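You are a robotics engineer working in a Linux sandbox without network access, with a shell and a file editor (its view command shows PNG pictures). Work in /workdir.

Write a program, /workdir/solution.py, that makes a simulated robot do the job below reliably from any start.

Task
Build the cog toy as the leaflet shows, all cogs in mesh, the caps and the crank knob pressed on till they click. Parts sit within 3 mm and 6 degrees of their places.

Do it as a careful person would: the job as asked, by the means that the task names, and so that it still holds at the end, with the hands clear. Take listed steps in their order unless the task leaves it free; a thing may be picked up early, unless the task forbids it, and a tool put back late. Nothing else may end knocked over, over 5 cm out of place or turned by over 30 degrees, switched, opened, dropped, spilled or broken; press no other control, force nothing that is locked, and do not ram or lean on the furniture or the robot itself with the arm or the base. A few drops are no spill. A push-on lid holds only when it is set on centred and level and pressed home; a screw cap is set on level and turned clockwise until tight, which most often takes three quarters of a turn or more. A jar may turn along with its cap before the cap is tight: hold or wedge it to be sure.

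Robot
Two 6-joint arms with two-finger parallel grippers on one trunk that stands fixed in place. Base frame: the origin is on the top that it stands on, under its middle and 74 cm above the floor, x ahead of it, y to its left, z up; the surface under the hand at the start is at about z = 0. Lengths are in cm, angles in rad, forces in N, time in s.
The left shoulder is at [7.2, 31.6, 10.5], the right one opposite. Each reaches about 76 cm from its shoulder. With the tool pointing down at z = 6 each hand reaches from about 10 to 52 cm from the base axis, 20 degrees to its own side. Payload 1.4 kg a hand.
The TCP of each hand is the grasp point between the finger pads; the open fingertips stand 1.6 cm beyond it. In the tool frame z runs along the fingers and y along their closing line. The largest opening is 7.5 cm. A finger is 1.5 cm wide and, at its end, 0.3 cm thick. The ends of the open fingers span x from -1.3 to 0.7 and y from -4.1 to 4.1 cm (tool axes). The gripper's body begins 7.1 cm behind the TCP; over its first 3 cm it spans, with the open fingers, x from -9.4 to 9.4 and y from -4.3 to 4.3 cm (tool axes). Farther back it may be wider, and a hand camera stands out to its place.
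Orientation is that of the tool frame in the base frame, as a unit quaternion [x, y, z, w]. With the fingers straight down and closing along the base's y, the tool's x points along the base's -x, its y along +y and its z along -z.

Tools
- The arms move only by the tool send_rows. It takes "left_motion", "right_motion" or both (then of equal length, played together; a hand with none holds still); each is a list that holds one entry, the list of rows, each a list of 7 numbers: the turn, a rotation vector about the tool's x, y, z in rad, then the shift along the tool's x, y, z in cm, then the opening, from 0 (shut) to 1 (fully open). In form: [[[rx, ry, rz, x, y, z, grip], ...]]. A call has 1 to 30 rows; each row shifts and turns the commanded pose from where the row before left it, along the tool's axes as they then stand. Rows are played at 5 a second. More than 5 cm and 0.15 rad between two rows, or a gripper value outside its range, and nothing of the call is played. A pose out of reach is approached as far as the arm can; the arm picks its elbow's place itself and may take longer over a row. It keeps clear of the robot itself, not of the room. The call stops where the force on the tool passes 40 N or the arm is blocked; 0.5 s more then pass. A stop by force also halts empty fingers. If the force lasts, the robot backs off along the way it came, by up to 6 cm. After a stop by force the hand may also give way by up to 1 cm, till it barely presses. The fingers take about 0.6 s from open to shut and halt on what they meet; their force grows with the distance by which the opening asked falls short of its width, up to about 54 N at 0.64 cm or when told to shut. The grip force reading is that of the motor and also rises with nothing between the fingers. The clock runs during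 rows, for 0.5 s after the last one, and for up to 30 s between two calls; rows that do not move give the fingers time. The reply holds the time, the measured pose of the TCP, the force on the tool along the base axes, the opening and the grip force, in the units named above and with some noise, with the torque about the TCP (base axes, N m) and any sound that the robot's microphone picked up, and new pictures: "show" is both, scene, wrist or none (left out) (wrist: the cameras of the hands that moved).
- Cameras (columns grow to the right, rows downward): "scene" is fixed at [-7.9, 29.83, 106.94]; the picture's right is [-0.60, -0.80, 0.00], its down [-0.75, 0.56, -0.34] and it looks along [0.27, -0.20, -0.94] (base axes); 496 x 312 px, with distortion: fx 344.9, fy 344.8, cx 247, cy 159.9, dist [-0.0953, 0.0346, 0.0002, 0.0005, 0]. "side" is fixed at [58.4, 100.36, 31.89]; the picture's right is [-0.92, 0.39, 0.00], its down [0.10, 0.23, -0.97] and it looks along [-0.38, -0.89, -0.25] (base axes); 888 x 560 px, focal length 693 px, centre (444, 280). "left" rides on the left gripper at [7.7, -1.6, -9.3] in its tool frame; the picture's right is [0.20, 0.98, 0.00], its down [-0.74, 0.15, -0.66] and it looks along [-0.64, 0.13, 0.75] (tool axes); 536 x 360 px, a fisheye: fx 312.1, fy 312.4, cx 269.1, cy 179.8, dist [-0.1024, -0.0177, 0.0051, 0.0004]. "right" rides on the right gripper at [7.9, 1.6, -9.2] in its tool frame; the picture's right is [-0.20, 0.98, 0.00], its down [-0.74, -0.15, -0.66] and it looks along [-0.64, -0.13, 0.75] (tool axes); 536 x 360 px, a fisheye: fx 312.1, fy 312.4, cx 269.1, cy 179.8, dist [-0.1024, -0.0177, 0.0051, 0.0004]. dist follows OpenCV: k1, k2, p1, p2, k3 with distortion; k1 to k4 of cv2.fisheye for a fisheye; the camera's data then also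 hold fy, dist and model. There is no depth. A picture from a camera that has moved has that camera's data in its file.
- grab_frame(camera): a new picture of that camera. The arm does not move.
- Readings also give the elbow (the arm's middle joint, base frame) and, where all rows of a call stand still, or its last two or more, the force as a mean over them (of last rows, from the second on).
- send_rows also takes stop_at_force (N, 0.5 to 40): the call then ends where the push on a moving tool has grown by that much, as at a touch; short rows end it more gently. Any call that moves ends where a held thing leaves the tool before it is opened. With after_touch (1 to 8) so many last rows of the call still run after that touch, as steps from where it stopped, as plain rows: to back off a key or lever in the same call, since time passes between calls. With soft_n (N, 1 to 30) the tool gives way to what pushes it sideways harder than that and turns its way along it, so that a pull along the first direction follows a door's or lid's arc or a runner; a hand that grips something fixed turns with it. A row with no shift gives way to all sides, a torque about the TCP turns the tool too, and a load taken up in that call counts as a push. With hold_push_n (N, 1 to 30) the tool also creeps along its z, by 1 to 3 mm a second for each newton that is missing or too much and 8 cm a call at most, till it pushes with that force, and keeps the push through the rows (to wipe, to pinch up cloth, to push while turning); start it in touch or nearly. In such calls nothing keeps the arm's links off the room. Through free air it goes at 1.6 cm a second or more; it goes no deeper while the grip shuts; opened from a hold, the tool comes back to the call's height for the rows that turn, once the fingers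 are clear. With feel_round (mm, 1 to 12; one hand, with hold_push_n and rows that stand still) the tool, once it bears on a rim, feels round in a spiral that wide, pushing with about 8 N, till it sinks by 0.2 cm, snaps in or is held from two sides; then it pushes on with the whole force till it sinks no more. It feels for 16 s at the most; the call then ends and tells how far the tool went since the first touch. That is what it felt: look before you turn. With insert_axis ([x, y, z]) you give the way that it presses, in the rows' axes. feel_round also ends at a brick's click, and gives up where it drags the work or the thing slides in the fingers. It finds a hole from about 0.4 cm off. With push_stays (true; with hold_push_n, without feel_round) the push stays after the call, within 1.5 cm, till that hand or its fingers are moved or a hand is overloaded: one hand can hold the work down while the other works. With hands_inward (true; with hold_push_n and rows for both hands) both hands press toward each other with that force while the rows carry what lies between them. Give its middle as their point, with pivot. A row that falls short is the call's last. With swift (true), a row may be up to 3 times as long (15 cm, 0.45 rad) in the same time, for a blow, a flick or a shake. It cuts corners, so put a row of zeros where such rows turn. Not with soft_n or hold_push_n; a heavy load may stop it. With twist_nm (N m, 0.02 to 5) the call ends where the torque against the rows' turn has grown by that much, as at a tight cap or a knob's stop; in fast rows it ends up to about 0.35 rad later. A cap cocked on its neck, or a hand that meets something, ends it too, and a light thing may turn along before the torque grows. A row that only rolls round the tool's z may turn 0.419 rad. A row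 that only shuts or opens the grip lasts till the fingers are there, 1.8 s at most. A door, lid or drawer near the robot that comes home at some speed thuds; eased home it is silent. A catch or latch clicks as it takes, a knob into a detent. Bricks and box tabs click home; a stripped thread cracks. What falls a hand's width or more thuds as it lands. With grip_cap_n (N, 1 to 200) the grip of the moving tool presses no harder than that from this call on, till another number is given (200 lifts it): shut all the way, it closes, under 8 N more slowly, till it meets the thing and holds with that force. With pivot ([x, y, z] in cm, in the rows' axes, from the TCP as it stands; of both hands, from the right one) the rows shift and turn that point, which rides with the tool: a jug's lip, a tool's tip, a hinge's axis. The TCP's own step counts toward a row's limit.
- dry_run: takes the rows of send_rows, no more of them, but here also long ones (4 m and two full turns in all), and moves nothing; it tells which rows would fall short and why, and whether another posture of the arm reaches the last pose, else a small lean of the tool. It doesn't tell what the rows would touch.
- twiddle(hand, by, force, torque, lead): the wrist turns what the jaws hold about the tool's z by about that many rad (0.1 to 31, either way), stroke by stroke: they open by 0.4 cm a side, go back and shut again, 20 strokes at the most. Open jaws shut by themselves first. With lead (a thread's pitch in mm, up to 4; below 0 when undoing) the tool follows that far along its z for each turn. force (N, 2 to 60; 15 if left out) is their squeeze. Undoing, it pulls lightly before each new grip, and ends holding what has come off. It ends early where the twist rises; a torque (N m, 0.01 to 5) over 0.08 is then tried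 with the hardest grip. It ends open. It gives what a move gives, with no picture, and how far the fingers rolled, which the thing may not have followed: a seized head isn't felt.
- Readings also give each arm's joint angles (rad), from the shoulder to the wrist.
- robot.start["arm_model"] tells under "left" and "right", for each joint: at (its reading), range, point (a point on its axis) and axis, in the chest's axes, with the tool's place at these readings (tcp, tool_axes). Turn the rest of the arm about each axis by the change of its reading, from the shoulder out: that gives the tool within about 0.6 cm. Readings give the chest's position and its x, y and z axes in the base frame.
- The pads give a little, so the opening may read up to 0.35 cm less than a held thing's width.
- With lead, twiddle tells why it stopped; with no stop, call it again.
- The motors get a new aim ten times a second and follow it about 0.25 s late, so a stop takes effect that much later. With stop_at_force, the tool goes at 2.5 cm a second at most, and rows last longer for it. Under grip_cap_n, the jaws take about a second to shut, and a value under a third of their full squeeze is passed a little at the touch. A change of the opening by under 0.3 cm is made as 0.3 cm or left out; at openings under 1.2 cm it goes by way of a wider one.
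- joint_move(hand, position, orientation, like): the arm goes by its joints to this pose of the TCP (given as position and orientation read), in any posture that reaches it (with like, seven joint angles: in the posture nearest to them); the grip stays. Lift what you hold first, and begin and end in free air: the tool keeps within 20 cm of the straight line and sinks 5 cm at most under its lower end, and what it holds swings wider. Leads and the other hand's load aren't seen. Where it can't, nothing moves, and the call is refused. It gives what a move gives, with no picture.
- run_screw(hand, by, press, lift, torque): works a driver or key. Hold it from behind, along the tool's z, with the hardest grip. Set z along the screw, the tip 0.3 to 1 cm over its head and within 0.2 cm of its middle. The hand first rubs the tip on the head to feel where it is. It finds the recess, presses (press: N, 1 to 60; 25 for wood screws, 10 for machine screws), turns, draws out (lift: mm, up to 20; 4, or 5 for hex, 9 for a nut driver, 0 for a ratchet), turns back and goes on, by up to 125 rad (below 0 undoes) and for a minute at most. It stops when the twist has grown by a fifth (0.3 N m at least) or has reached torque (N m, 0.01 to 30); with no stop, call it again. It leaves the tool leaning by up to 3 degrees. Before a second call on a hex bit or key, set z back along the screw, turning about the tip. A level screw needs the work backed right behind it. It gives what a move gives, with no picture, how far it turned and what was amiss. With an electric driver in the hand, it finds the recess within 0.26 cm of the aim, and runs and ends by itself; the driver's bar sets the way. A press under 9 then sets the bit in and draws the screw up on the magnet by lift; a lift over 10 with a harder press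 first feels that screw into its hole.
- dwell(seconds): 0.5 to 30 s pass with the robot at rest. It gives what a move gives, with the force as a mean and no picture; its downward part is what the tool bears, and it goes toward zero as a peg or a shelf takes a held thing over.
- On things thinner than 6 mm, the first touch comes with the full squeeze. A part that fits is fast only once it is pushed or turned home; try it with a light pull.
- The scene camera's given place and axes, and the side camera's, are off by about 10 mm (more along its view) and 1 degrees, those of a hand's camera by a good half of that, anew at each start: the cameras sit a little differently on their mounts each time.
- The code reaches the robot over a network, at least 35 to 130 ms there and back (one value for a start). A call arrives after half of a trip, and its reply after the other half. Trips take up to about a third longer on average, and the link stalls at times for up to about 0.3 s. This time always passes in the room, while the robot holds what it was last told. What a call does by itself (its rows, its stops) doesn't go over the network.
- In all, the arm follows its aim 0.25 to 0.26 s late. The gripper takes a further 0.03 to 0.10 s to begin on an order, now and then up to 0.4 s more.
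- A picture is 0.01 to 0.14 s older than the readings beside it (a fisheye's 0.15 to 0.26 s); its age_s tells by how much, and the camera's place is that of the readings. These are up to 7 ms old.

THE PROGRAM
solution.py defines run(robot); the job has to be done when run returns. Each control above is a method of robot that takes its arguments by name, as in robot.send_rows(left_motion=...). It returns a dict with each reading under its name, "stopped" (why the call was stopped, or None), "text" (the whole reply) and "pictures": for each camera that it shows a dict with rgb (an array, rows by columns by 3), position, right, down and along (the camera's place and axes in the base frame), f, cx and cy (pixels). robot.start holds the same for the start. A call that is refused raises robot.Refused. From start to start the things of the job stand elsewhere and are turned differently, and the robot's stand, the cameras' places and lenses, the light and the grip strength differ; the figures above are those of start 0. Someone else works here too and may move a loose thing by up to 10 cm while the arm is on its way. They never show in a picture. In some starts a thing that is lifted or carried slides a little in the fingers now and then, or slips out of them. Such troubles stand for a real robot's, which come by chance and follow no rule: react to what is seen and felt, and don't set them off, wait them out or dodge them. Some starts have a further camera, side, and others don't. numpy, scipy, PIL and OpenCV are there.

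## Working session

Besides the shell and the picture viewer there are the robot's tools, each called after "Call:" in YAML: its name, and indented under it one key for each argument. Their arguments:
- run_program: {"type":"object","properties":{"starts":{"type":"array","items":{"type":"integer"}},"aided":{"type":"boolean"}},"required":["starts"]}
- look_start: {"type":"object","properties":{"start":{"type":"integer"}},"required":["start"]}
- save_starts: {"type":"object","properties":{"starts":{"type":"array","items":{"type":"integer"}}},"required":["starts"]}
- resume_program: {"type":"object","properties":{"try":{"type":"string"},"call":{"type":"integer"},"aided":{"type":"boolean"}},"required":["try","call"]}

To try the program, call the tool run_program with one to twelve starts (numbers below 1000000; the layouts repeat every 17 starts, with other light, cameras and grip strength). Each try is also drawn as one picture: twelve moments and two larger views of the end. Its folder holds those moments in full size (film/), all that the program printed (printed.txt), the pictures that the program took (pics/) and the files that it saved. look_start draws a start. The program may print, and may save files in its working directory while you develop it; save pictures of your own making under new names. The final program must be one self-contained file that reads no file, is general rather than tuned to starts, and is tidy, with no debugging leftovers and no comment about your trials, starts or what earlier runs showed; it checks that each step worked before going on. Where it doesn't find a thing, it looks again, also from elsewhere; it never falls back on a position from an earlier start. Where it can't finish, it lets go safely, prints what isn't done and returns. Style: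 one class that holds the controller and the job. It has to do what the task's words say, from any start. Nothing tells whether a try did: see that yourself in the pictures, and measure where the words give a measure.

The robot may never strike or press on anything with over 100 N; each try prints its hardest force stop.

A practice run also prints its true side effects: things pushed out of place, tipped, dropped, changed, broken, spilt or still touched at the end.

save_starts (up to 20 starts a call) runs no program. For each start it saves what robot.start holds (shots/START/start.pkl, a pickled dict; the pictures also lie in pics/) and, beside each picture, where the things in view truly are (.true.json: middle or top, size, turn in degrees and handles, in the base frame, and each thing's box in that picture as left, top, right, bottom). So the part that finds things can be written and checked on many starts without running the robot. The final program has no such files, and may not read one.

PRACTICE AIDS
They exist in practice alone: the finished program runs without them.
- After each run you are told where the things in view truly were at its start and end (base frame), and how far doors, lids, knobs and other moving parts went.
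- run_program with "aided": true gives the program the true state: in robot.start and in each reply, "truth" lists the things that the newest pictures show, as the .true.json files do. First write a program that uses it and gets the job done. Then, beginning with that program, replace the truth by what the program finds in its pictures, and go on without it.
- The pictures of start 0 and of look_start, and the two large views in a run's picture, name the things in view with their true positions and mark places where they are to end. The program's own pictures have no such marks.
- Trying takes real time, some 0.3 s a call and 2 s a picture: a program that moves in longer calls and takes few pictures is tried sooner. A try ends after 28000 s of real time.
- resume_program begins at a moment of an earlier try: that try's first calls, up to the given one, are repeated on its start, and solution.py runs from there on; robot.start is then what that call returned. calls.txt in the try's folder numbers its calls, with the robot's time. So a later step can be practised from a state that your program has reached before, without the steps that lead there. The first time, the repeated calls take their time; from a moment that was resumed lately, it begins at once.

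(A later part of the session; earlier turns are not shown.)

```bash
cd /workdir; sed -n 300,345p src/a_base.py; cat src/c_1look.py
```

```text
                  bearings=np.arctan2(rim[:, 1], rim[:, 0]), radii=norm(rim, axis=1))


def mouth(radius, height):
    """The edge of a hole, which shows wherever no solid hides it."""
    ring = np.c_[circle(radius, 20), np.full(20, height)]
    return Record(edges=np.stack([ring, unit(np.cross(ring, UP)), 0 * ring, 0 * ring, UP + 0 * ring], 1),
                  radii=None)


def model(kind):
    """A part's solids, with the origin in the middle of the face that goes down."""
    spec = KINDS[kind]
    chamfer = .11 * ('spacer' in kind)
    mouths = [mouth(BORE, chamfer), mouth(BORE, spec.height - chamfer)]
    if kind == 'cap':
        return [solid(circle(spec.radius), 0, spec.height, rounding=.34), mouths[0]]
    if kind == 'knob':
        return [solid(circle(spec.radius), 0, spec.height, rounding=.3, levels=8),
                mouth(PIN.radius, 0)]
    if not spec.teeth:
        return [solid(circle(spec.radius), 0, spec.height, hole=BORE)] + mouths
    upper = [solid(circle(HUB_RADIUS), DISC, spec.height, levels=2)]
    if kind == 'yellow cog':
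        upper = [solid(toothed(PINION.teeth), PINION.foot, spec.height, levels=1)]
    if kind == 'red cog':
        upper += [solid(circle(PIN.radius, 12), DISC, DISC + PIN.height, (PIN.offset, 0), chamfer=.1)]
    return [solid(toothed(spec.teeth), 0, DISC, levels=1)] + upper + mouths


def board_model():
    return [solid(board_outline(), 0, BOARD.height, levels=1)] + [
        solid(circle(AXLE_RADIUS, 16), BOARD.height, top, (x, y), chamfer=.15, levels=7)
        for x, y, top in AXLES]


def solids(shape):
    return [body for body in shape if body.radii is not None]


def placed(shape, seat):
    """A model's solids as they stand at an upright pose."""
    return [Record(edges=body.edges @ seat[:3, :3].T + np.outer((1, 0, 0, 0, 0), seat[:3, 3]),
                   at=seat[:2, :2] @ body.at + seat[:2, 3], bearings=body.bearings + heading(seat),
                   radii=body.radii, hole=body.hole, bottom=body.bottom + seat[2, 3],
                   top=body.top + seat[2, 3])

    # ------------------------------------------------------------ pictures

    def snapshot(self, hand):
        """A view from the hand's camera, with the hand at rest."""
        if hand.name not in (self.reply.get('pictures') or {}):
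            self.play_rows(hand, still=1, show='wrist')
        picture = self.reply['pictures'][hand.name]
        axes = np.array([picture['right'], picture['down'], picture['along']], float).T
        camera = pose(picture['position'], Rotation.from_matrix(axes).as_rotvec())
        shot = Record(index=hand.index, foot=hand.foot, angles=hand.angles, play=hand.play,
                      torques=gravity_torques(hand.angles),
                      mount=inv(forward(hand.foot, hand.angles)) @ camera)
        if hand.mount is None:
            hand.mount = inv(hand.reading) @ camera
            hand.lens = {key: picture[key] for key in ('f', 'fy', 'cx', 'cy', 'dist')}
        return Record(hand=hand, shot=shot, lens=hand.lens, opening=hand.opening,
                      rgb=np.float32(picture['rgb']), camera=self.camera_of(shot))

    def develop(self, view):
        """Masks the fingers and the picture's dark corners, and names the colours."""
        hand, (rows, columns) = view.hand, view.rgb.shape[:2]
        y, x = np.indices((rows, columns))
        rim = np.hypot(x - view.lens['cx'], y - view.lens['cy']) > .45 * columns
        hidden = np.uint8(rim & (view.rgb.max(2) < 20))
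        pieces = [np.linspace(*finger[level:level + 2], 4).reshape(-1, 3)
                  for finger in finger_corners(view.opening) for level in range(3)]
        pieces += [np.array([(x, y + dy, z) for x, z in ((.9, -5.6), (-9, -5), (.9, -8))
                             for dy in (0, 1.5)]) for y in np.arange(-6, 5, 1.5)]
        for piece in pieces:
            outline = cv2.convexHull(np.int32(self.in_hand_pixels(hand, piece)))
            cv2.fillConvexPoly(hidden, outline, 1)
        hidden[[0, -1]] = hidden[:, [0, -1]] = 1
        view.clear = cv2.dilate(hidden, np.ones((7, 7), np.uint8)) == 0
        view.labels = classify(view.rgb, view.clear, hand.chroma)
        return view

    def look(self, hand):
        return self.develop(self.snapshot(hand))

    def find_fingertips(self, hand, views):
        """The open fingers are what stays dark while all else goes by."""
        light = np.percentile([view.rgb.mean(2) for view in views], 70, axis=0).astype(np.float32)
        light = cv2.resize(light, None, fx=4, fy=4, interpolation=cv2.INTER_CUBIC)
        tips = []
        for finger in finger_corners(FULL_OPENING):
            tip, knee = self.in_hand_pixels(hand, finger[:2, :2].mean(1))
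            corner = np.int32(4 * (tip - (55, 55))).clip(0)
            window = light[corner[1]:corner[1] + 520, corner[0]:corner[0] + 440]
            dark = np.uint8(window < np.percentile(window, (2, 70)).mean())
            _, pieces, stats, _ = cv2.connectedComponentsWithStats(dark)
            points = np.argwhere(pieces == 1 + stats[1:, cv2.CC_STAT_AREA].argmax())[:, ::-1]
            outward = points @ unit(tip - knee)
            tips.append((points[outward > outward.max() - 4].mean(0) + corner - 1.5) / 4
                        + .5 * unit(tip - knee))
        hand.tips = np.array(tips)

    def find_furniture(self, views):
        """The table is the rectangle round the largest patch of its colour. The leaflet's foot
        is a stretch of paper with table before it and at both ends."""
        def pattern(x, y):
            beside = np.abs(y) - LEAFLET.width / 2
            return ((x > 0) & (x < 2) & (beside < 0), (x < 0) & (x > -2) & (beside < 0),
                    (np.abs(x) < 1.5) & (beside > 0) & (beside < 3))
        table = from_above(views, 0, 'table')
        patches = cv2.morphologyEx(np.uint8(table > .6), cv2.MORPH_OPEN, np.ones((5, 5), np.uint8))
        outline = max(cv2.findContours(patches, cv2.RETR_EXTERNAL, cv2.CHAIN_APPROX_SIMPLE)[0],
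                      key=cv2.contourArea)
        self.table = cv2.boxPoints(cv2.minAreaRect(outline)) * 2 * CELL + MAP_CORNER
        self.log('table', self.table.round().tolist())  #dbg
        layers = [from_above(views, 0, 'white'), table, table / 2]
        score, frame = best_rectangle(layers, pattern, np.arange(-70, 71, 2) * DEG)
        self.log('leaflet', score, frame[:2, 3], heading(frame) / DEG)  #dbg
        if score > 1.6:
            self.leaflet = frame
        self.furniture = self.map_furniture()

    # ------------------------------------------------------------ the board

    def toy(self, without=None):
        """The board's solids with those of the parts on it, in the board's frame."""
        return self.models['board'] + [body for part in self.fitted_parts() if part is not without
                                       for body in placed(self.models[part.kind], part.seat)]

    def carried(self, without=None):
        return [(self.models[hand.held.kind], hand.held.pose) for hand in self.hands
                if hand.held and hand.held is not without]

    def fit_slab(self, view, guess, covariance, widths):
        """Fits the board's outline to where the table ends."""
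        toy, region = self.toy(), ~shows(view, 'table') * (1 - .5 * ~shows(view, 'wood'))
        return fit(view, toy[:1], guess, covariance, widths, (), region,
                   [(toy[1:], guess)] + self.carried())

    def fit_toy(self, view, guess, covariance, widths=(6, 3)):
        """Fits the board with all that is on it, starting from a guess and from its outline."""
        outline = self.fit_slab(view, guess, covariance, widths)
        fits = [fit(view, self.toy(), start, covariance, fine=(6, 4, 2.5, 1.5, 1.2), others=self.carried())
                for start in [guess] + ([outline.pose] if outline else [])]
        return max(filter(None, fits), key=lambda found: found.support, default=None)

    def find_board(self, views):
        """Finds the board anew and calibrates the arms on it, from rough to fine."""
        def pattern(x, y):
            out = np.maximum(np.abs(x) - BOARD.length / 2, np.abs(y) - BOARD.width / 2)
            return out < 0, (out > 0) & (out < 3)
        colours = {'wood'} | {KINDS[part.kind].colour for part in self.fitted_parts()} - {'white', 'black'}
        layers = [from_above(views, 1.5, *colours), from_above(views, 1.5, 'table')]
        score, frame = best_rectangle(layers, pattern, np.arange(0, 180, 4) * DEG)
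        if score < 1.05:
            raise RuntimeError('the board is not in sight')
        board, earlier = Record(pose=frame), self.sightings
        inner = apply(frame, np.c_[board_outline() * .8, np.full(len(board_outline()), BOARD.height)])
        cover = [lookup(shows(view, *colours), pixels_of(view, inner)).mean() for view in views]
        good = [views[i] for i in np.argsort(cover)[::-1] if cover[i] > .12]
        for widths, slack in (((45, 30, 20, 12, 8, 5, 3), 20), ((20, 12, 8, 5, 3), 8)):
            self.sightings = list(earlier)
            for view in good:
                noise = loose(slack / 10, slack / 200) + view_noise(view, board.pose, slack)
                found = self.fit_slab(view, board.pose, noise, widths)
                if found and found.support > .7 and found.count > 30:
                    self.note(view, found, board, found.pose)
                    self.calibrate(2 * (slack > 10), views)
            self.calibrate(4, views)
        turns = [board.pose, board.pose @ about('z', np.pi)]
        fits = [[self.fit_toy(view, guess, view_noise(view, guess, 4)) for view in good] for guess in turns]
        better = np.argmax([sum(found.support for found in row if found) for row in fits])
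        board.pose, self.sightings = turns[better], list(earlier)
        for view, found in zip(good, fits[better]):
            if found and found.support > .5 and found.count > 40:
                self.note(view, found, board, found.pose)
        if len(self.sightings) < len(earlier) + 2:
            raise RuntimeError('the board could not be measured')
        self.calibrate(4, views)
        self.board = board

    def fit_seated(self, view, part, board, lift=0.):
        """Fits a part at its seat on the board, free to turn and to sit somewhat higher."""
        spec = KINDS[part.kind]
        return fit(view, self.models[part.kind], board @ part.seat,
                   loose(.05, .1 * bool(spec.teeth), .03 + lift), (10, 6, 3),
                   region=shows(view, spec.colour), others=[(self.toy(part), board)] + self.carried())

    def locate_board(self, view):
        """Where this view has the board, after reading how its cogs are turned. None if it is
        not where it was."""
        guess = self.board.pose
        noise = loose(.15, .01) + view_noise(view, guess, 2)
        found = self.fit_toy(view, guess, noise, (12, 6, 3))
        if not found:
            return None
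        cogs = [part for part in self.fitted_parts() if KINDS[part.kind].teeth]
        for part in cogs:
            cog = self.fit_seated(view, part, found.pose)
            if cog and cog.support > .6 and cog.count > 40:
                turn = heading(inv(found.pose @ part.seat) @ cog.pose)
                self.log('   ', part.kind, 'turned', round(turn / DEG, 1), round(cog.support, 2), cog.count)  #dbg
                part.seat = part.seat @ about('z', turn) @ self.best_twin(view, part, cog.pose)
        if cogs:
            found = fit(view, self.toy(), found.pose, noise, others=self.carried()) or found
        self.log('  board', round(found.support, 2), found.count, gap(found.pose, guess), np.sqrt(np.diag(found.spread))[:3])  #dbg
        if found.support < .55:
            return None
        if norm(gap(found.pose, guess) * (1, 1, 0, 0, 0, 12)) > .7:
            self.board = Record(pose=pose(found.pose[:3, 3] * (1, 1, 0), heading(found.pose) * UP))
        self.note(view, found, self.board, found.pose)
        seen = inv(view.camera) @ found.pose
        self.calibrate(1, [view])
        return view.camera @ seen

    # ------------------------------------------------------------ the loose parts

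    def fitted_parts(self):
        return [part for part in self.parts if part.seat is not None]

    def loose_parts(self):
        return [part for part in self.parts if part.seat is None
                and all(part is not hand.held for hand in self.hands)]

    def add_part(self, kind, frame, seat=None):
        mark = Record(pose=pose(middle_of(kind, frame) * (1, 1, 0), heading(frame) * UP))
        self.parts.append(Record(kind=kind, pose=frame, odd=False, looks=0., votes=np.zeros(len(twins(kind))),
                                 mark=mark, seat=seat, in_hand=None, gripped=None, taken=None, balked=False))
        return self.parts[-1]

    def forget(self, part):
        self.parts = [other for other in self.parts if other is not part]
        self.last_seen[part.kind] = middle_of(part.kind, part.pose) * (1, 1, 0)

    def fit_part(self, view, kind, guess, odd, shift=.6):
        """Fits a part that rests flat or, if it is odd, anyhow above the table."""
        turn = .15 * bool(KINDS[kind].teeth) if abs(guess[2, 2]) > .9 else .4
        noise = loose(shift, turn, .7 * odd, .25 * odd) + view_noise(view, guess, 1.5)
        scale = view.lens['f'] / norm(gap(guess, view.camera)[:3])
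        coarse = [width for width in (14, 10, 7) if width < .8 * scale] + [5, 3]
        found = fit(view, self.models[kind], guess, noise, coarse, region=shows(view, KINDS[kind].colour),
                    others=[(self.toy(), self.board.pose)] + self.carried())
        if not found or odd and lowest_of(kind, found.pose) < -.4:
            return None
        found.odd = odd
        return found

    def blobs(self, view, kind, anywhere):
        """The rays toward patches of a part's colour and size; unless it may be anywhere, only
        toward those that have the bare table round them."""
        spec, eye = KINDS[kind], view.camera[:3, 3]
        patch, rims = np.uint8(shows(view, spec.colour)), drum(self.models[kind][0], .1 if anywhere else .7)
        taken = [self.board.pose @ part.seat for part in self.fitted_parts() if part.kind == kind]
        for frame in taken + [hand.held.pose for hand in self.hands if hand.held and hand.held.kind == kind]:
            cv2.fillConvexPoly(patch, cv2.convexHull(np.int32(pixels_of(view, apply(frame, rims)))), 0)
        patch = cv2.morphologyEx(patch, cv2.MORPH_OPEN, cv2.getStructuringElement(cv2.MORPH_CROSS, (3, 3)))
        for outline in cv2.findContours(patch, cv2.RETR_EXTERNAL, cv2.CHAIN_APPROX_NONE)[0]:
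            hull = cv2.convexHull(outline)
            size = cv2.moments(hull)
            if size['m00'] < 25:
                continue
            centre = np.array([size['m10'], size['m01']]) / size['m00']
            rays = unproject(view.lens, hull[:, 0]) @ view.camera[:3, :3].T
            if rays[:, 2].max() > -.25:
                continue
            ray = unit(np.r_[cv2.minEnclosingCircle(np.float32(-100 * rays[:, :2] / rays[:, 2:]))[0], -100])
            spot = eye + ray * (.8 - eye[2]) / ray[2]
            thick = DISC if spec.teeth else min(spec.height, 2.5)
            area = size['m00'] * (norm(spot - eye) / view.lens['f']) ** 2
            expected = np.pi * spec.radius ** 2 * -ray[2] + 2 * spec.radius * thick * norm(ray[:2])
            filled = shows(view, spec.colour)[cv2.fillConvexPoly(0 * patch, hull, 1) > 0].mean()
            around = outline[:, 0] + 5 * unit(outline[:, 0] - centre)
            alone = (lookup(view.clear, around).mean() > .85
                     and lookup(shows(view, 'table'), around).mean() > .6)
            if (.35 < area / expected < 2.6 and filled > (.8 if kind == 'knob' else .45)
                    and height_at(self.furniture < .5, spot) and (alone or anywhere)):
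                yield ray

    def evidence(self, kind, frame, views):
        """For each view, how much of a part at this pose would be in sight, and how much of it
        shows in its colour."""
        spec, things = KINDS[kind], [(self.toy(), self.board.pose)] + self.carried()
        rims = drum(self.models[kind][0])
        points, shares = apply(frame, rims.mean(0) + (rims - rims.mean(0)) * (.7, .7, .3)), []
        for view in views:
            labels = lookup(view.labels, pixels_of(view, points))
            if labels.any():
                labels = labels * in_sight(points, view.camera[:3, 3], things)
            shares.append([np.mean(labels > 0), np.mean(labels == COLOURS.index(spec.colour))])
        return np.array(shares).T

    def identify(self, view, kind, ray, witnesses):
        """How a part rests along this ray: the best fit of the ways it could, the likelier first.
        With other views as witnesses, it may rest anyhow and on anything."""
        spec, eye = KINDS[kind], view.camera[:3, 3]
        flat, lying = [(0, 0)], [(yaw, np.pi / 2) for yaw in np.arange(8) * np.pi / 4]
        usual, other = (lying, flat) if kind == 'knob' else (flat, [(0, np.pi)] if spec.teeth else lying)
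        rounds = [(usual, 0, False, 0)]
        if witnesses is not None:
            spots = eye + np.outer((np.arange(.5, 8, .25) - eye[2]) / ray[2], ray)
            tops = height_at(self.heights(), spots)
            levels = np.unique(tops[(tops > 1) & (spots[:, 2] > tops) & (spots[:, 2] < tops + 2)])
            leaning = product(np.arange(6) * np.pi / 3, (.4, .8, 1.5, 2.7) if spec.teeth else (.6,))
            anyhow = [*usual, *other, *leaning]
            rounds += [(other, 0, False, .02)] + [(usual + other, level, False, .05) for level in levels]
            rounds += [(anyhow, level, True, .15) for level in (0, *levels)]
        best = Record(score=0, support=0)
        for ways, level, odd, doubt in rounds:
            if best.score > .85 - doubt:
                break
            for yaw, lean in ways:
                for phase in np.arange(3) * 2 * np.pi / 3 / spec.teeth if spec.teeth else [0]:
                    guess = resting(kind, level * UP, yaw, lean) @ about('z', phase)
                    middle = apply(guess, drum(self.models[kind][0])).mean(0)
                    spot = eye + ray * (middle[2] - eye[2]) / ray[2] - middle
                    found = self.fit_part(view, kind, pose(spot * (1, 1, 0)) @ guess, odd)
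                    if not found or found.support < max(.68, best.score + doubt):
                        continue
                    found.score, whole = found.support - doubt, found.share > .7
                    if witnesses is not None:
                        seen, shown = self.evidence(kind, found.pose, [view, *witnesses])
                        found.score -= max(0, .8 - (shown[1:].sum() + .08) / (seen[1:].sum() + .1))
                        whole = seen[0] > .4
                        found.seen, found.shown = seen, shown  #dbg
                    best = found if whole and found.score > best.score else best
        return best if best.score > .45 else None

    def votes(self, view, part, frames):
        """What a view says for each of a part's look-alike poses: where the red cog has its pin,
        how the yellow one's pinion is turned, at which end a cap or the knob is hollow."""
        kind, spec = part.kind, KINDS[part.kind]
        toward = apply(inv(frames[0]), view.camera[None, :3, 3])[0] - spec.height / 2 * UP
        if kind == 'red cog':
            pins = apply(frames, np.c_[circle(.12, 5) + (PIN.offset, 0), np.full(5, DISC + .5)])
            pixels = pixels_of(view, pins)
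            pale = -lookup(tones(view.rgb)[..., 0], pixels).mean(1)
            things = [(self.toy(part), self.board.pose)] + self.carried(part)
            clear = (lookup(view.clear, pixels) & in_sight(
                pins.reshape(-1, 3), view.camera[:3, 3], things).reshape(-1, 5)).all(1)
            if clear.sum() < 6 or unit(toward)[2] < .5:
                return 0
            return clear * (4 * (pale - np.median(pale[clear])) - .8).clip(-.3, 1) * (15 / norm(toward)) ** 2
        if kind == 'yellow cog':
            fits = [fit(view, self.models[kind][1:2], frame, loose(.01, .005), fine=(1.5,))
                    for frame in frames[:7]]
            return np.tile([found.support if found else 0 for found in fits], 2)
        if kind not in PRESSED:
            return np.zeros(len(frames)) if spec.teeth else frames[:, 2, 2]
        end, facing = spec.height * (toward[2] > 0), abs(unit(toward)[2]) - .25
        rings = [pixels_of(view, apply(frames[0], np.c_[circle(radius, 12), np.full(12, end)]))
                 for radius in (.12, .68)]
        if facing < 0 or not lookup(view.clear, rings[0]).all():
            return 0
        centre, rim = (np.median(lookup(view.rgb[..., 0], ring)) for ring in rings)
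        hollow = np.clip((.78 - centre / (rim + 1)) * 5, -1, 1) * facing * 10 / norm(toward)
        return hollow * np.array((-1, 1) if end else (1, -1))

    def best_twin(self, view, part, frame):
        """The turn from a part's pose to the look-alike that has most votes after this view.
        Its lead is kept so small that two clear views overturn it."""
        votes = part.votes + self.votes(view, part, frame @ twins(part.kind))
        best = votes.argmax()
        part.votes = np.roll(votes - votes[best], -best).clip(-1.7)
        return twins(part.kind)[best]

    def take_sighting(self, view, part, found):
        frame = nearest_twin(part.kind, found.pose, part.pose)
        part.pose, part.odd = frame @ self.best_twin(view, part, frame), found.odd
        part.looks += found.support
        if part.mark and found.pose[2, 2] > .99:
            self.note(view, found, part.mark, nearest_twin(part.kind, found.pose, part.mark.pose))

    def register(self, views, lost=None):
        """Updates the list of loose parts from these views, the best fit having the last word.
        One kind may be looked for anywhere."""
        for part, view in product(self.loose_parts(), views):
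            middle = middle_of(part.kind, part.pose)
            pixels = pixels_of(view, middle + np.c_[circle(.5, 8), np.zeros(8)])
            if lookup(shows(view, 'table'), pixels).all() and norm(middle - view.camera[:3, 3]) < 35:
                self.log('  gone', part.kind, middle)  #dbg
                self.forget(part)
        for kind in dict.fromkeys(step.kind for step in STEPS[len(self.fitted_parts()):]):
            fits = []
            for view in views:
                witnesses = [other for other in views if other is not view] if kind == lost else None
                fits += [(self.identify(view, kind, ray, witnesses), view)
                         for ray in self.blobs(view, kind, kind == lost)]
            for found, view in sorted((each for each in fits if each[0]), key=lambda each: each[0].score):
                part = self.part_at(kind, found)
                part.mark = None if kind == lost else part.mark
                self.take_sighting(view, part, found)
                if kind == lost:  #dbg
                    self.log('  seen', middle_of(kind, found.pose), posture(found.pose), found.odd, round(found.support, 2), round(found.score, 2))  #dbg

    def drop_doubles(self):
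        """Of two loose parts at one place, the less often seen is a mistake."""
        kept = []
        for part in sorted(self.loose_parts(), key=lambda part: -part.looks):
            if any(norm(middle_of(part.kind, part.pose) - middle_of(other.kind, other.pose))
                   < max(1.5, KINDS[other.kind].radius, KINDS[part.kind].radius) for other in kept):
                self.log('  double', part.kind, part.pose[:3, 3], part.looks)  #dbg
                self.parts = [other for other in self.parts if other is not part]
            else:
                kept.append(part)

    def part_at(self, kind, found):
        """The loose part that a fit is of: a known one, or a new one."""
        middle = middle_of(kind, found.pose)
        for part in self.loose_parts():
            if part.kind == kind and norm(middle_of(kind, part.pose) - middle) < 1.9:
                return part
        self.log('  new', kind, middle, posture(found.pose), round(found.support, 2), found.odd)  #dbg
        return self.add_part(kind, found.pose)

    def sweep(self, hand):
        """Views that show the hand's half of the table."""
        views, hand.grip = [], 1.
        for stance in SURVEY:
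            with suppress(RuntimeError):
                self.travel(hand, self.stance(hand, *stance), not views, still=2, show='wrist')
                views.append(self.snapshot(hand))
        self.park(hand)
        return views

    def survey(self):
        """Looks over the whole table with both hands, calibrates and lists the things."""
        views, self.parts, self.sightings, self.board = [], [], [], None
        for hand in self.hands:
            own = self.sweep(hand)
            self.find_fingertips(hand, own)
            hand.chroma = table_chroma(own)
            views += own
        self.calibrate(3, views)
        for view in views:
            self.develop(view)
        self.find_board(views)
        self.find_furniture(views)
        for view in views:
            self.register([view])
        self.calibrate(3, views)
        for part in self.parts:
            if part.pose[2, 2] > .99:
                part.pose = nearest_twin(part.kind, part.mark.pose, part.pose)
        self.drop_doubles()
        self.log('survey', [(p.kind, posture(p.pose), middle_of(p.kind, p.pose)[:2].round(1).tolist(), round(float(p.looks), 1)) for p in self.parts])  #dbg
        return views  #dbg

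    def get_bearings(self):
        """Surveys the table, and once more if the views disagree, as when a thing moved meanwhile."""
        try:
            self.survey()
            if sum(max(0, self.count_loose(kind) - needed(kind)) for kind in KINDS) < 2:
                return
        except RuntimeError as trouble:
            print(f'Looking again, because {trouble}.')
        self.survey()

    def views_of(self, spot, count):
        """Views of a spot from several sides, taken as they are asked for."""
        yaw, tilt, back = (each.ravel() for each in np.meshgrid(
            np.arange(12) * np.pi / 6, np.array([0, 15, 30, 45]) * DEG, (10, 14, 19)))
        tools = pose(spot) @ about('z', yaw) @ about('y', np.pi - tilt) @ pose(np.outer(back, (.35, 0, -1)))
        hands = [hand for hand in self.hands if hand.held] or self.hands
        costs = np.array([self.effort(hand, tools, -1.5, self.heights(), FULL_OPENING, hand.held)
                          for hand in hands]) + (tilt / (25 * DEG)) ** 2 + np.abs(back - 14) / 8
        for _ in range(count):
            which, best = np.unravel_index(costs.argmin(), costs.shape)
            if not np.isfinite(costs.min()):
                return
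            costs += 6 * (np.abs(wrap(yaw - yaw[best])) < 1.2)
            costs[1 - which:2 - which] += 1
            hand = hands[which]
            hand.grip = 0. if hand.held else 1.
            self.park(self.hands[1 - hand.index])
            try:
                self.travel(hand, tools[best], still=3, show='wrist')
            except RuntimeError:
                continue
            yield self.look(hand)
```

```bash
cd /workdir; sed -n 1,280p src/c_2job.py
```

```text
    # ------------------------------------------------------------ planning

    @staticmethod
    def rim_grasps(part):
        """Tool poses that would take an upturned cog by three teeth, the hand leaning outward."""
        spec = KINDS[part.kind]
        pitch = 2 * np.pi / spec.teeth
        yaw, tilt = (each.ravel() for each in np.meshgrid(np.arange(spec.teeth) * pitch, RIM_TILTS))
        out = np.outer(np.where(tilt > 0, -1, 1), (spec.radius * np.cos(pitch) + .2, 0, 0))
        return (part.pose @ flipped(part.kind) @ about('z', yaw) @ pose(out + (spec.height - .85) * UP)
                @ about('y', np.pi - tilt) @ pose(-PAD))

    @staticmethod
    def grasps(part, skew, lean, aside):
        """Tool poses that would take a part where it rests, with the hand so far turned from
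        square, leaning sideways and standing aside."""
        spec, frame, count, shifts = KINDS[part.kind], part.pose, 24, [0]
        tips, lowest = spec.tips, .12 + (spec.radius + .2) * abs(np.sin(lean))
        if posture(frame) == 'lying':
            axis = frame[:3, 2]
            across = unit(np.cross(UP, axis))
            frame = pose(middle_of(part.kind, frame) - spec.radius * UP)
            frame[:3, :3] = np.c_[axis, across, np.cross(axis, across)]
            count, tips = 2, 0
            shifts = np.unique(np.array([-1, 0, 1]) * max(0, spec.height / 2 - .85) * (abs(skew) < 1))
        elif posture(frame) == 'inverted':
            frame, tips = frame @ flipped(part.kind), 0
        elif part.kind == 'yellow cog':
            count = PINION.teeth
        yaw, tilt, shift = (each.ravel() for each in np.meshgrid(
            np.arange(count) * 2 * np.pi / count + skew, TILTS, shifts))
        turn = about('z', yaw) @ about('x', lean) @ about('y', np.pi - tilt)
        height = max(tips, lowest) - apply(turn, FINGER[0] * (1, 0, 1) - PAD)[..., 2].min(-1)
        return frame @ pose(np.c_[shift, 0 * shift, height]) @ turn @ pose((0, aside, 0) - PAD)

    def effort(self, hand, tools, rise, ground, opening, load=None):
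        """How awkward it is to move between these poses and so far above them; infinite where
        it can't be done. A hand that already holds a part makes do with smaller margins."""
        least, tight = (1 * DEG, -.4) if hand.held else (3 * DEG, -.1)
        cost = np.full(len(tools), np.inf)
        which = np.flatnonzero(self.leeway(hand, self.angles_for(hand, tools, rounds=0)) > -4 * DEG)
        if len(which):
            low, high = (self.angles_for(hand, raised(tools[which], z), rounds=1) for z in sorted((0, rise)))
            leeway = np.minimum(self.leeway(hand, low), self.leeway(hand, high))
            which, low, high, leeway = (each[leeway > least] for each in (which, low, high, leeway))
        if len(which):
            ends = np.array([low, high])
            room = self.room(hand, ends, ground, opening, load).min(0) + np.abs(tools[which, 2, 1])
            wide, body = self.room(hand, low, ground, opening + 1.5, load), body_room(hand, ends, opening).min(0)
            joints = (2 * np.exp(-leeway / (4 * DEG)) + low[:, 4] ** 2 + .1 * low[:, 5] ** 2
                      + 4 * np.exp((28 - ends[..., 2].min(0) / DEG) / 6))
            cost[which] = np.where((room > tight) & (body > -1), joints + .5 * (wide < -.1)
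                                   + 2 * (room < -.1) + 1.5 * (1.8 - body).clip(0), np.inf)
            for failed in hand.tried:
                apart = np.square(gap(tools[which], failed).reshape(-1, 2, 3)).sum(2)
                cost[which] += np.exp(-apart[:, 0] / 11) * (.5 + 4 * np.exp(-16 * apart[:, 1]))
        return cost

    @staticmethod
    def lift_for(part, ground):
        """How far a part has to go straight up to be free."""
        return max(HOVER, height_at(ground, part.pose[:3, 3]) + 1 - part.pose[2, 3])

    def holds(self, part, ground):
        """The ways to take a part, the best first, for each hand that can. Where the hand can not
        get squarely over it, the fingers draw it in as they shut; one that lies may also be
        taken by its ends."""
        for hand in self.hands:
            if hand.held is part:
                return [Record(hand=hand, takes=inv(part.in_hand)[None], cost=np.zeros(1),
                               width=hand.opening, openings=[hand.opening])]
        spec, lying = KINDS[part.kind], posture(part.pose) == 'lying'
        spare = (FULL_OPENING - spec.width - .9) / 2
        # Skew, lean and shift aside, and what each costs.
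        plain = [(0, 0, 0, 0), (0, 0, spare, 6), (0, 0, -spare, 6)]
        if not spec.teeth:
            plain += [(0, lean, 0, 3 if lying else 8) for lean in (-.26, .26)]
        families = [(spec.width, plain + [(skew, 0, 0, 3) for skew in (-.35, .35) if lying])]
        if lying and spec.height > spec.width:
            families += [(spec.height, [(np.pi / 2 + skew, 0, 0, 15 * abs(skew)) for skew in (0, -.2, .2)])]
        by_rim, options = spec.teeth and posture(part.pose) != 'upright', []
        for (width, variants), hand in product([(THREE_TEETH, plain[:1])] if by_rim else families, self.hands):
            variants = np.array(variants)
            takes = np.array([self.rim_grasps(part) if by_rim else self.grasps(part, *variant[:3])
                              for variant in variants])
            openings = np.minimum(FULL_OPENING, width + 1.6 + 2 * np.abs(variants[:, 2]))
            levelled = raised(takes, max(0, -lowest_of(part.kind, part.pose)))
            cost = (slant(takes) / (30 * DEG)) ** 2 + variants[:, 3:] + [
                self.effort(hand, tools, self.lift_for(part, ground), ground, opening)
                for tools, opening in zip(levelled, openings)]
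            which = np.argsort(cost.min(0))[:np.isfinite(cost).any(0).sum()]
            chosen = cost.argmin(0)[which]
            if len(which):
                options.append(Record(hand=hand, takes=inv(part.pose) @ takes[chosen, which],
                                      cost=cost[chosen, which], width=width, openings=openings[chosen]))
        return options

    def plans(self, part, goals, rise, ground, on_board):
        """For each group of goals, the least awkward way for one hand to bring a part there."""
        best = [Record(cost=np.inf) for _ in goals]
        count = 6000 // goals[..., 0, 0].size + 8 if posture(part.pose) == 'upright' else None
        for option in self.holds(part, ground):
            holds = option.takes[:count]
            if option.hand.held is not part:
                holds = inv(clamped(part.kind, inv(holds)))
            tools = (goals[:, :, None] @ holds).reshape(-1, 4, 4)
            cost = self.effort(option.hand, tools, rise, ground, option.width + 1)
            cost += (slant(tools) / ((16 if on_board else 60) * DEG)) ** 2
            cost[on_board & (slant(tools) > STEEPEST)] = np.inf
            cost = cost.reshape(*goals.shape[:2], -1) + option.cost[:count]
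            cost += 12 * np.abs(wrap(slant(goals), np.pi / 2))[..., None]
            for group, table in enumerate(cost):
                goal, hold = np.unravel_index(table.argmin(), table.shape)
                if table.min() < best[group].cost:
                    best[group] = Record(cost=table.min(), hand=option.hand, take=option.takes[hold],
                                         width=option.width, opening=option.openings[hold],
                                         goal=goals[group, goal], on_board=on_board)
        return best

    def seats(self, step):
        """The poses on the board at which a step's part may end, a cog's in mesh with its mate."""
        spot, teeth = AXLES[step.axle] * (1, 1, 0), KINDS[step.kind].teeth
        fitted = {part.kind: part.seat for part in self.fitted_parts()}
        yaws = np.arange(24) * np.pi / 12
        if step.kind == 'knob':
            spot = apply(fitted['red cog'], np.array([[PIN.offset, 0, 0]]))[0] * (1, 1, 0)
        if step.kind in MATES:
            mate, count = MATES[step.kind]
            line = np.arctan2(*(spot - fitted[mate][:3, 3])[1::-1])
            turned = count * (line - heading(fitted[mate])) - np.pi
            yaws = line + np.pi + (turned + 2 * np.pi * np.arange(teeth)) / teeth
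        return pose(spot + step.height * UP, np.outer(yaws, UP))

    @staticmethod
    def span(step):
        """The height of the peg's top over the part's seat, and the height where it is let go."""
        top = PIN.height if step.kind == 'knob' else AXLES[step.axle, 2] - step.height
        return top, max(0., top - KINDS[step.kind].height - .8) if 'spacer' in step.kind else 0.

    def plan_fitting(self, part, step, ground):
        top, end = self.span(step)
        goals = raised(self.board.pose @ self.seats(step), end)
        return self.plans(part, goals[None], top + 1.6 - end, ground, True)[0]

    def free_spots(self, part, ground):
        """Bare spots on the table, spread out, the roomy ones and those between the arms first."""
        room = cv2.distanceTransform(np.uint8(ground < .3), cv2.DIST_L2, 5) * CELL
        spots = np.dstack([*np.mgrid[9:48:1.5, -48:49:1.5], np.zeros((26, 65))]).reshape(-1, 3)
        spare = height_at(room, spots) - max(KINDS[part.kind].radius, KINDS[part.kind].height / 2)
        reach = np.array([norm(spots - hand.foot, axis=1) for hand in self.hands])
        score = np.minimum(spare, 8) - .4 * (reach.max(0) - 38).clip(0, 12)
        score[(spare < 1.5) | (reach.min(0) < 16) | (reach.min(0) > 46)] = -np.inf
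        chosen = []
        while len(chosen) < 20 and np.isfinite(score.max()):
            chosen.append(spots[score.argmax()])
            score[norm(spots - chosen[-1], axis=1) < 8] = -np.inf
        return np.array(chosen).reshape(-1, 3)

    @staticmethod
    def rests(part, spots, how, leaning=True):
        """Poses over each spot from which a part would come to rest in this posture. A cog is
        not left on its edge but so far past it that it falls upright."""
        spec, stage, yaws = KINDS[part.kind], POSTURES.index(how), np.arange(12) * np.pi / 6
        if spec.teeth and how == 'lying':
            frames = resting(part.kind, spots[:, None] + max(0, 8.6 - 2 * spec.radius) * UP, yaws, 66 * DEG)
            return (frames[:, :, None] @ twins(part.kind)).reshape(len(spots), -1, 4, 4)
        tipping = np.arctan2(spec.radius, spec.height / 2)
        leans = np.array([0, .33, .44] if leaning else [0]) * (np.pi / 2 - tipping if stage else tipping)
        lean, yaw = (each.ravel() for each in np.meshgrid(leans, yaws))
        return resting(part.kind, spots[:, None], yaw, lean + stage * np.pi / 2)

    def route(self, part, step):
        """The next move for a part: onto the board, or to a spot from which it gets on better."""
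        ground, held = self.heights(without=part), any(hand.held for hand in self.hands)
        now = POSTURES.index(part.taken if held else posture(part.pose))
        ready = (held or not now) and not part.balked
        best = self.plan_fitting(part, step, ground) if ready else Record(cost=np.inf)
        spots = self.free_spots(part, ground)
        if best.cost < RELAY + 1 or not len(spots):
            return best
        for stage in range(3) if held else range(max(now - 1, 0), now + 1):
            if best.cost < RELAY + 40 * stage:
                break
            goals = self.rests(part, spots, POSTURES[stage], held or part.odd or stage != now)
            if stage and stage == now:
                goals = goals[:6].reshape(-1, goals.shape[1] // 4, 4, 4)
            for plan in sorted(self.plans(part, goals, HOVER, ground, False), key=lambda plan: plan.cost):
                plan.cost += RELAY + 40 * stage
                if plan.cost >= best.cost:
                    break
                spot = middle_of(part.kind, plan.goal) * (1, 1, 0)
                there = Record(**{**vars(part), 'odd': False, 'pose': resting(
                    part.kind, spot, heading(plan.goal), stage * np.pi / 2)})
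                if stage:
                    onward = self.plans(there, self.rests(there, spot[None], POSTURES[stage - 1]),
                                        HOVER, ground, False)[0]
                else:
                    onward = self.plan_fitting(there, step, ground)
                plan.cost += min(onward.cost, 20 + norm(spot - self.board.pose[:3, 3]) / 4)
                best = plan if plan.cost < best.cost else best
        return best

    def choose(self, step):
        """The part for a step and its next move. One that has dropped on the board goes first."""
        parts = [part for part in self.loose_parts() if part.kind == step.kind]
        doubts = [3 / (1 + part.looks) ** 2 - 3 * (part.in_hand is not None)
                  - 20 * (lowest_of(part.kind, part.pose) > 1) for part in parts]
        direct = [self.plan_fitting(part, step, self.heights(without=part)).cost
                  if posture(part.pose) == 'upright' else np.inf for part in parts]
        far = [norm(part.pose[:3, 3] - self.board.pose[:3, 3]) / 20 for part in parts]
        for index in np.argsort(np.minimum(direct, 6 + np.array(far)) + doubts):
            plan = self.route(parts[index], step)
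            if np.isfinite(plan.cost):
                return parts[index], plan
        self.forget(parts[index])
        raise RuntimeError(f'no hand can take the {step.kind}')

    # ------------------------------------------------------------ handling

    def measure_loose(self, view, part):
        """Measures a part from close by; tells whether it is about where it was thought to be."""
        before = part.pose
        found = self.fit_part(view, part.kind, before, part.odd, .4)
        self.log('  hover', found and (round(found.support, 2), found.count, gap(found.pose, before), np.sqrt(np.diag(found.spread))[:3]), part.votes[:2])  #dbg
        if not found or found.support < .6:
            self.forget(part)
            self.register([view], part.kind)
            return False
        if norm(gap(found.pose, before)[:2]) > .8:
            part.mark = None
        self.take_sighting(view, part, found)
        seen = inv(view.camera) @ part.pose
        self.calibrate(1, [view])
        part.pose = view.camera @ seen
        return norm(gap(part.pose, before) * (1, 1, 1, 6, 6, 6)) < 1.5

    def pick(self, part, plan):
        """Takes a part, unless the look from above it calls for another plan."""
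        hand, lift = plan.hand, self.lift_for(part, self.heights(without=part))
        self.park(self.hands[1 - hand.index])
        hand.grip = plan.opening / FULL_OPENING
        self.travel(hand, raised(part.pose @ plan.take, lift), below=lift, still=3, show='wrist')
        if not self.measure_loose(self.look(hand), part):
            return
        self.close_in(hand, part.pose @ plan.take, (.9, .1), .2)
        self.set_grip(hand, 0)
        self.log('  gripped', hand.opening)  #dbg
        if not -.5 < hand.opening - plan.width < .35:
            self.set_grip(hand, plan.opening)
            self.forget(part)
            raise RuntimeError(f'the fingers missed the {part.kind}')
        part.in_hand = part.gripped = clamped(part.kind, inv(self.tool(hand)) @ part.pose)
        hand.held, part.taken, part.mark = part, posture(part.pose), None
        start = self.tool(hand)
        self.glide(hand, raised(start, lift))
        if self.tool(hand)[2, 3] < start[2, 3] + lift - 1.5 and self.reply[hand.name + '_force'][2] < -4:
            self.glide(hand, start)
            self.let_go(hand, lift)
            raise RuntimeError(f'the {part.kind} is stuck')

    def measure_held(self, view, part):
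        """Measures how a part sits in the fingers. That it has slid or turned there is believed
        only if this fits clearly better."""
        spec, tool = KINDS[part.kind], self.tool(view.hand)
        axes, centre = np.kron(np.eye(2), tool[:3, :3]), pose(spec.height / 2 * UP)
        steady = np.array([.15, .07, .1, .012, .015 + .05 * part.odd, .05 * bool(spec.teeth)])
        slid = [moved(part.pose @ centre, axes @ (x, 0, z, 0, turn, 0)) @ inv(centre)
                for x, z in ((0, 0), (.35, 0), (-.35, 0), (0, .35), (0, .7), (0, -.35))
                for turn in (0, .25, -.25, .5, -.5)]
        starts = [(tool @ part.gripped, 0, ()), (part.pose, 0, ()), (part.pose, 0, (6, 3)),
                  (part.pose, 3, (20, 12, 6, 3))] + [(frame, 1, ()) for frame in slid]
        best, region = Record(score=.45, pose=part.pose), shows(view, spec.colour)
        for frame, slack, coarse in starts:
            spread = steady + np.array([.1, 0, .1, 0, .05, 0]) * slack
            found = fit(view, self.models[part.kind], frame, axes * spread ** 2 @ axes.T, coarse,
                        (4, 2.5, 1.5, 1.2), region)
            if found:
                change = gap(found.pose @ centre, tool @ part.gripped @ centre) * (1, 1, 1, 2, 2, 1)
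                found.score = found.support - (.08 + 3 / found.count) * bool(slack) - .06 * norm(change)
```

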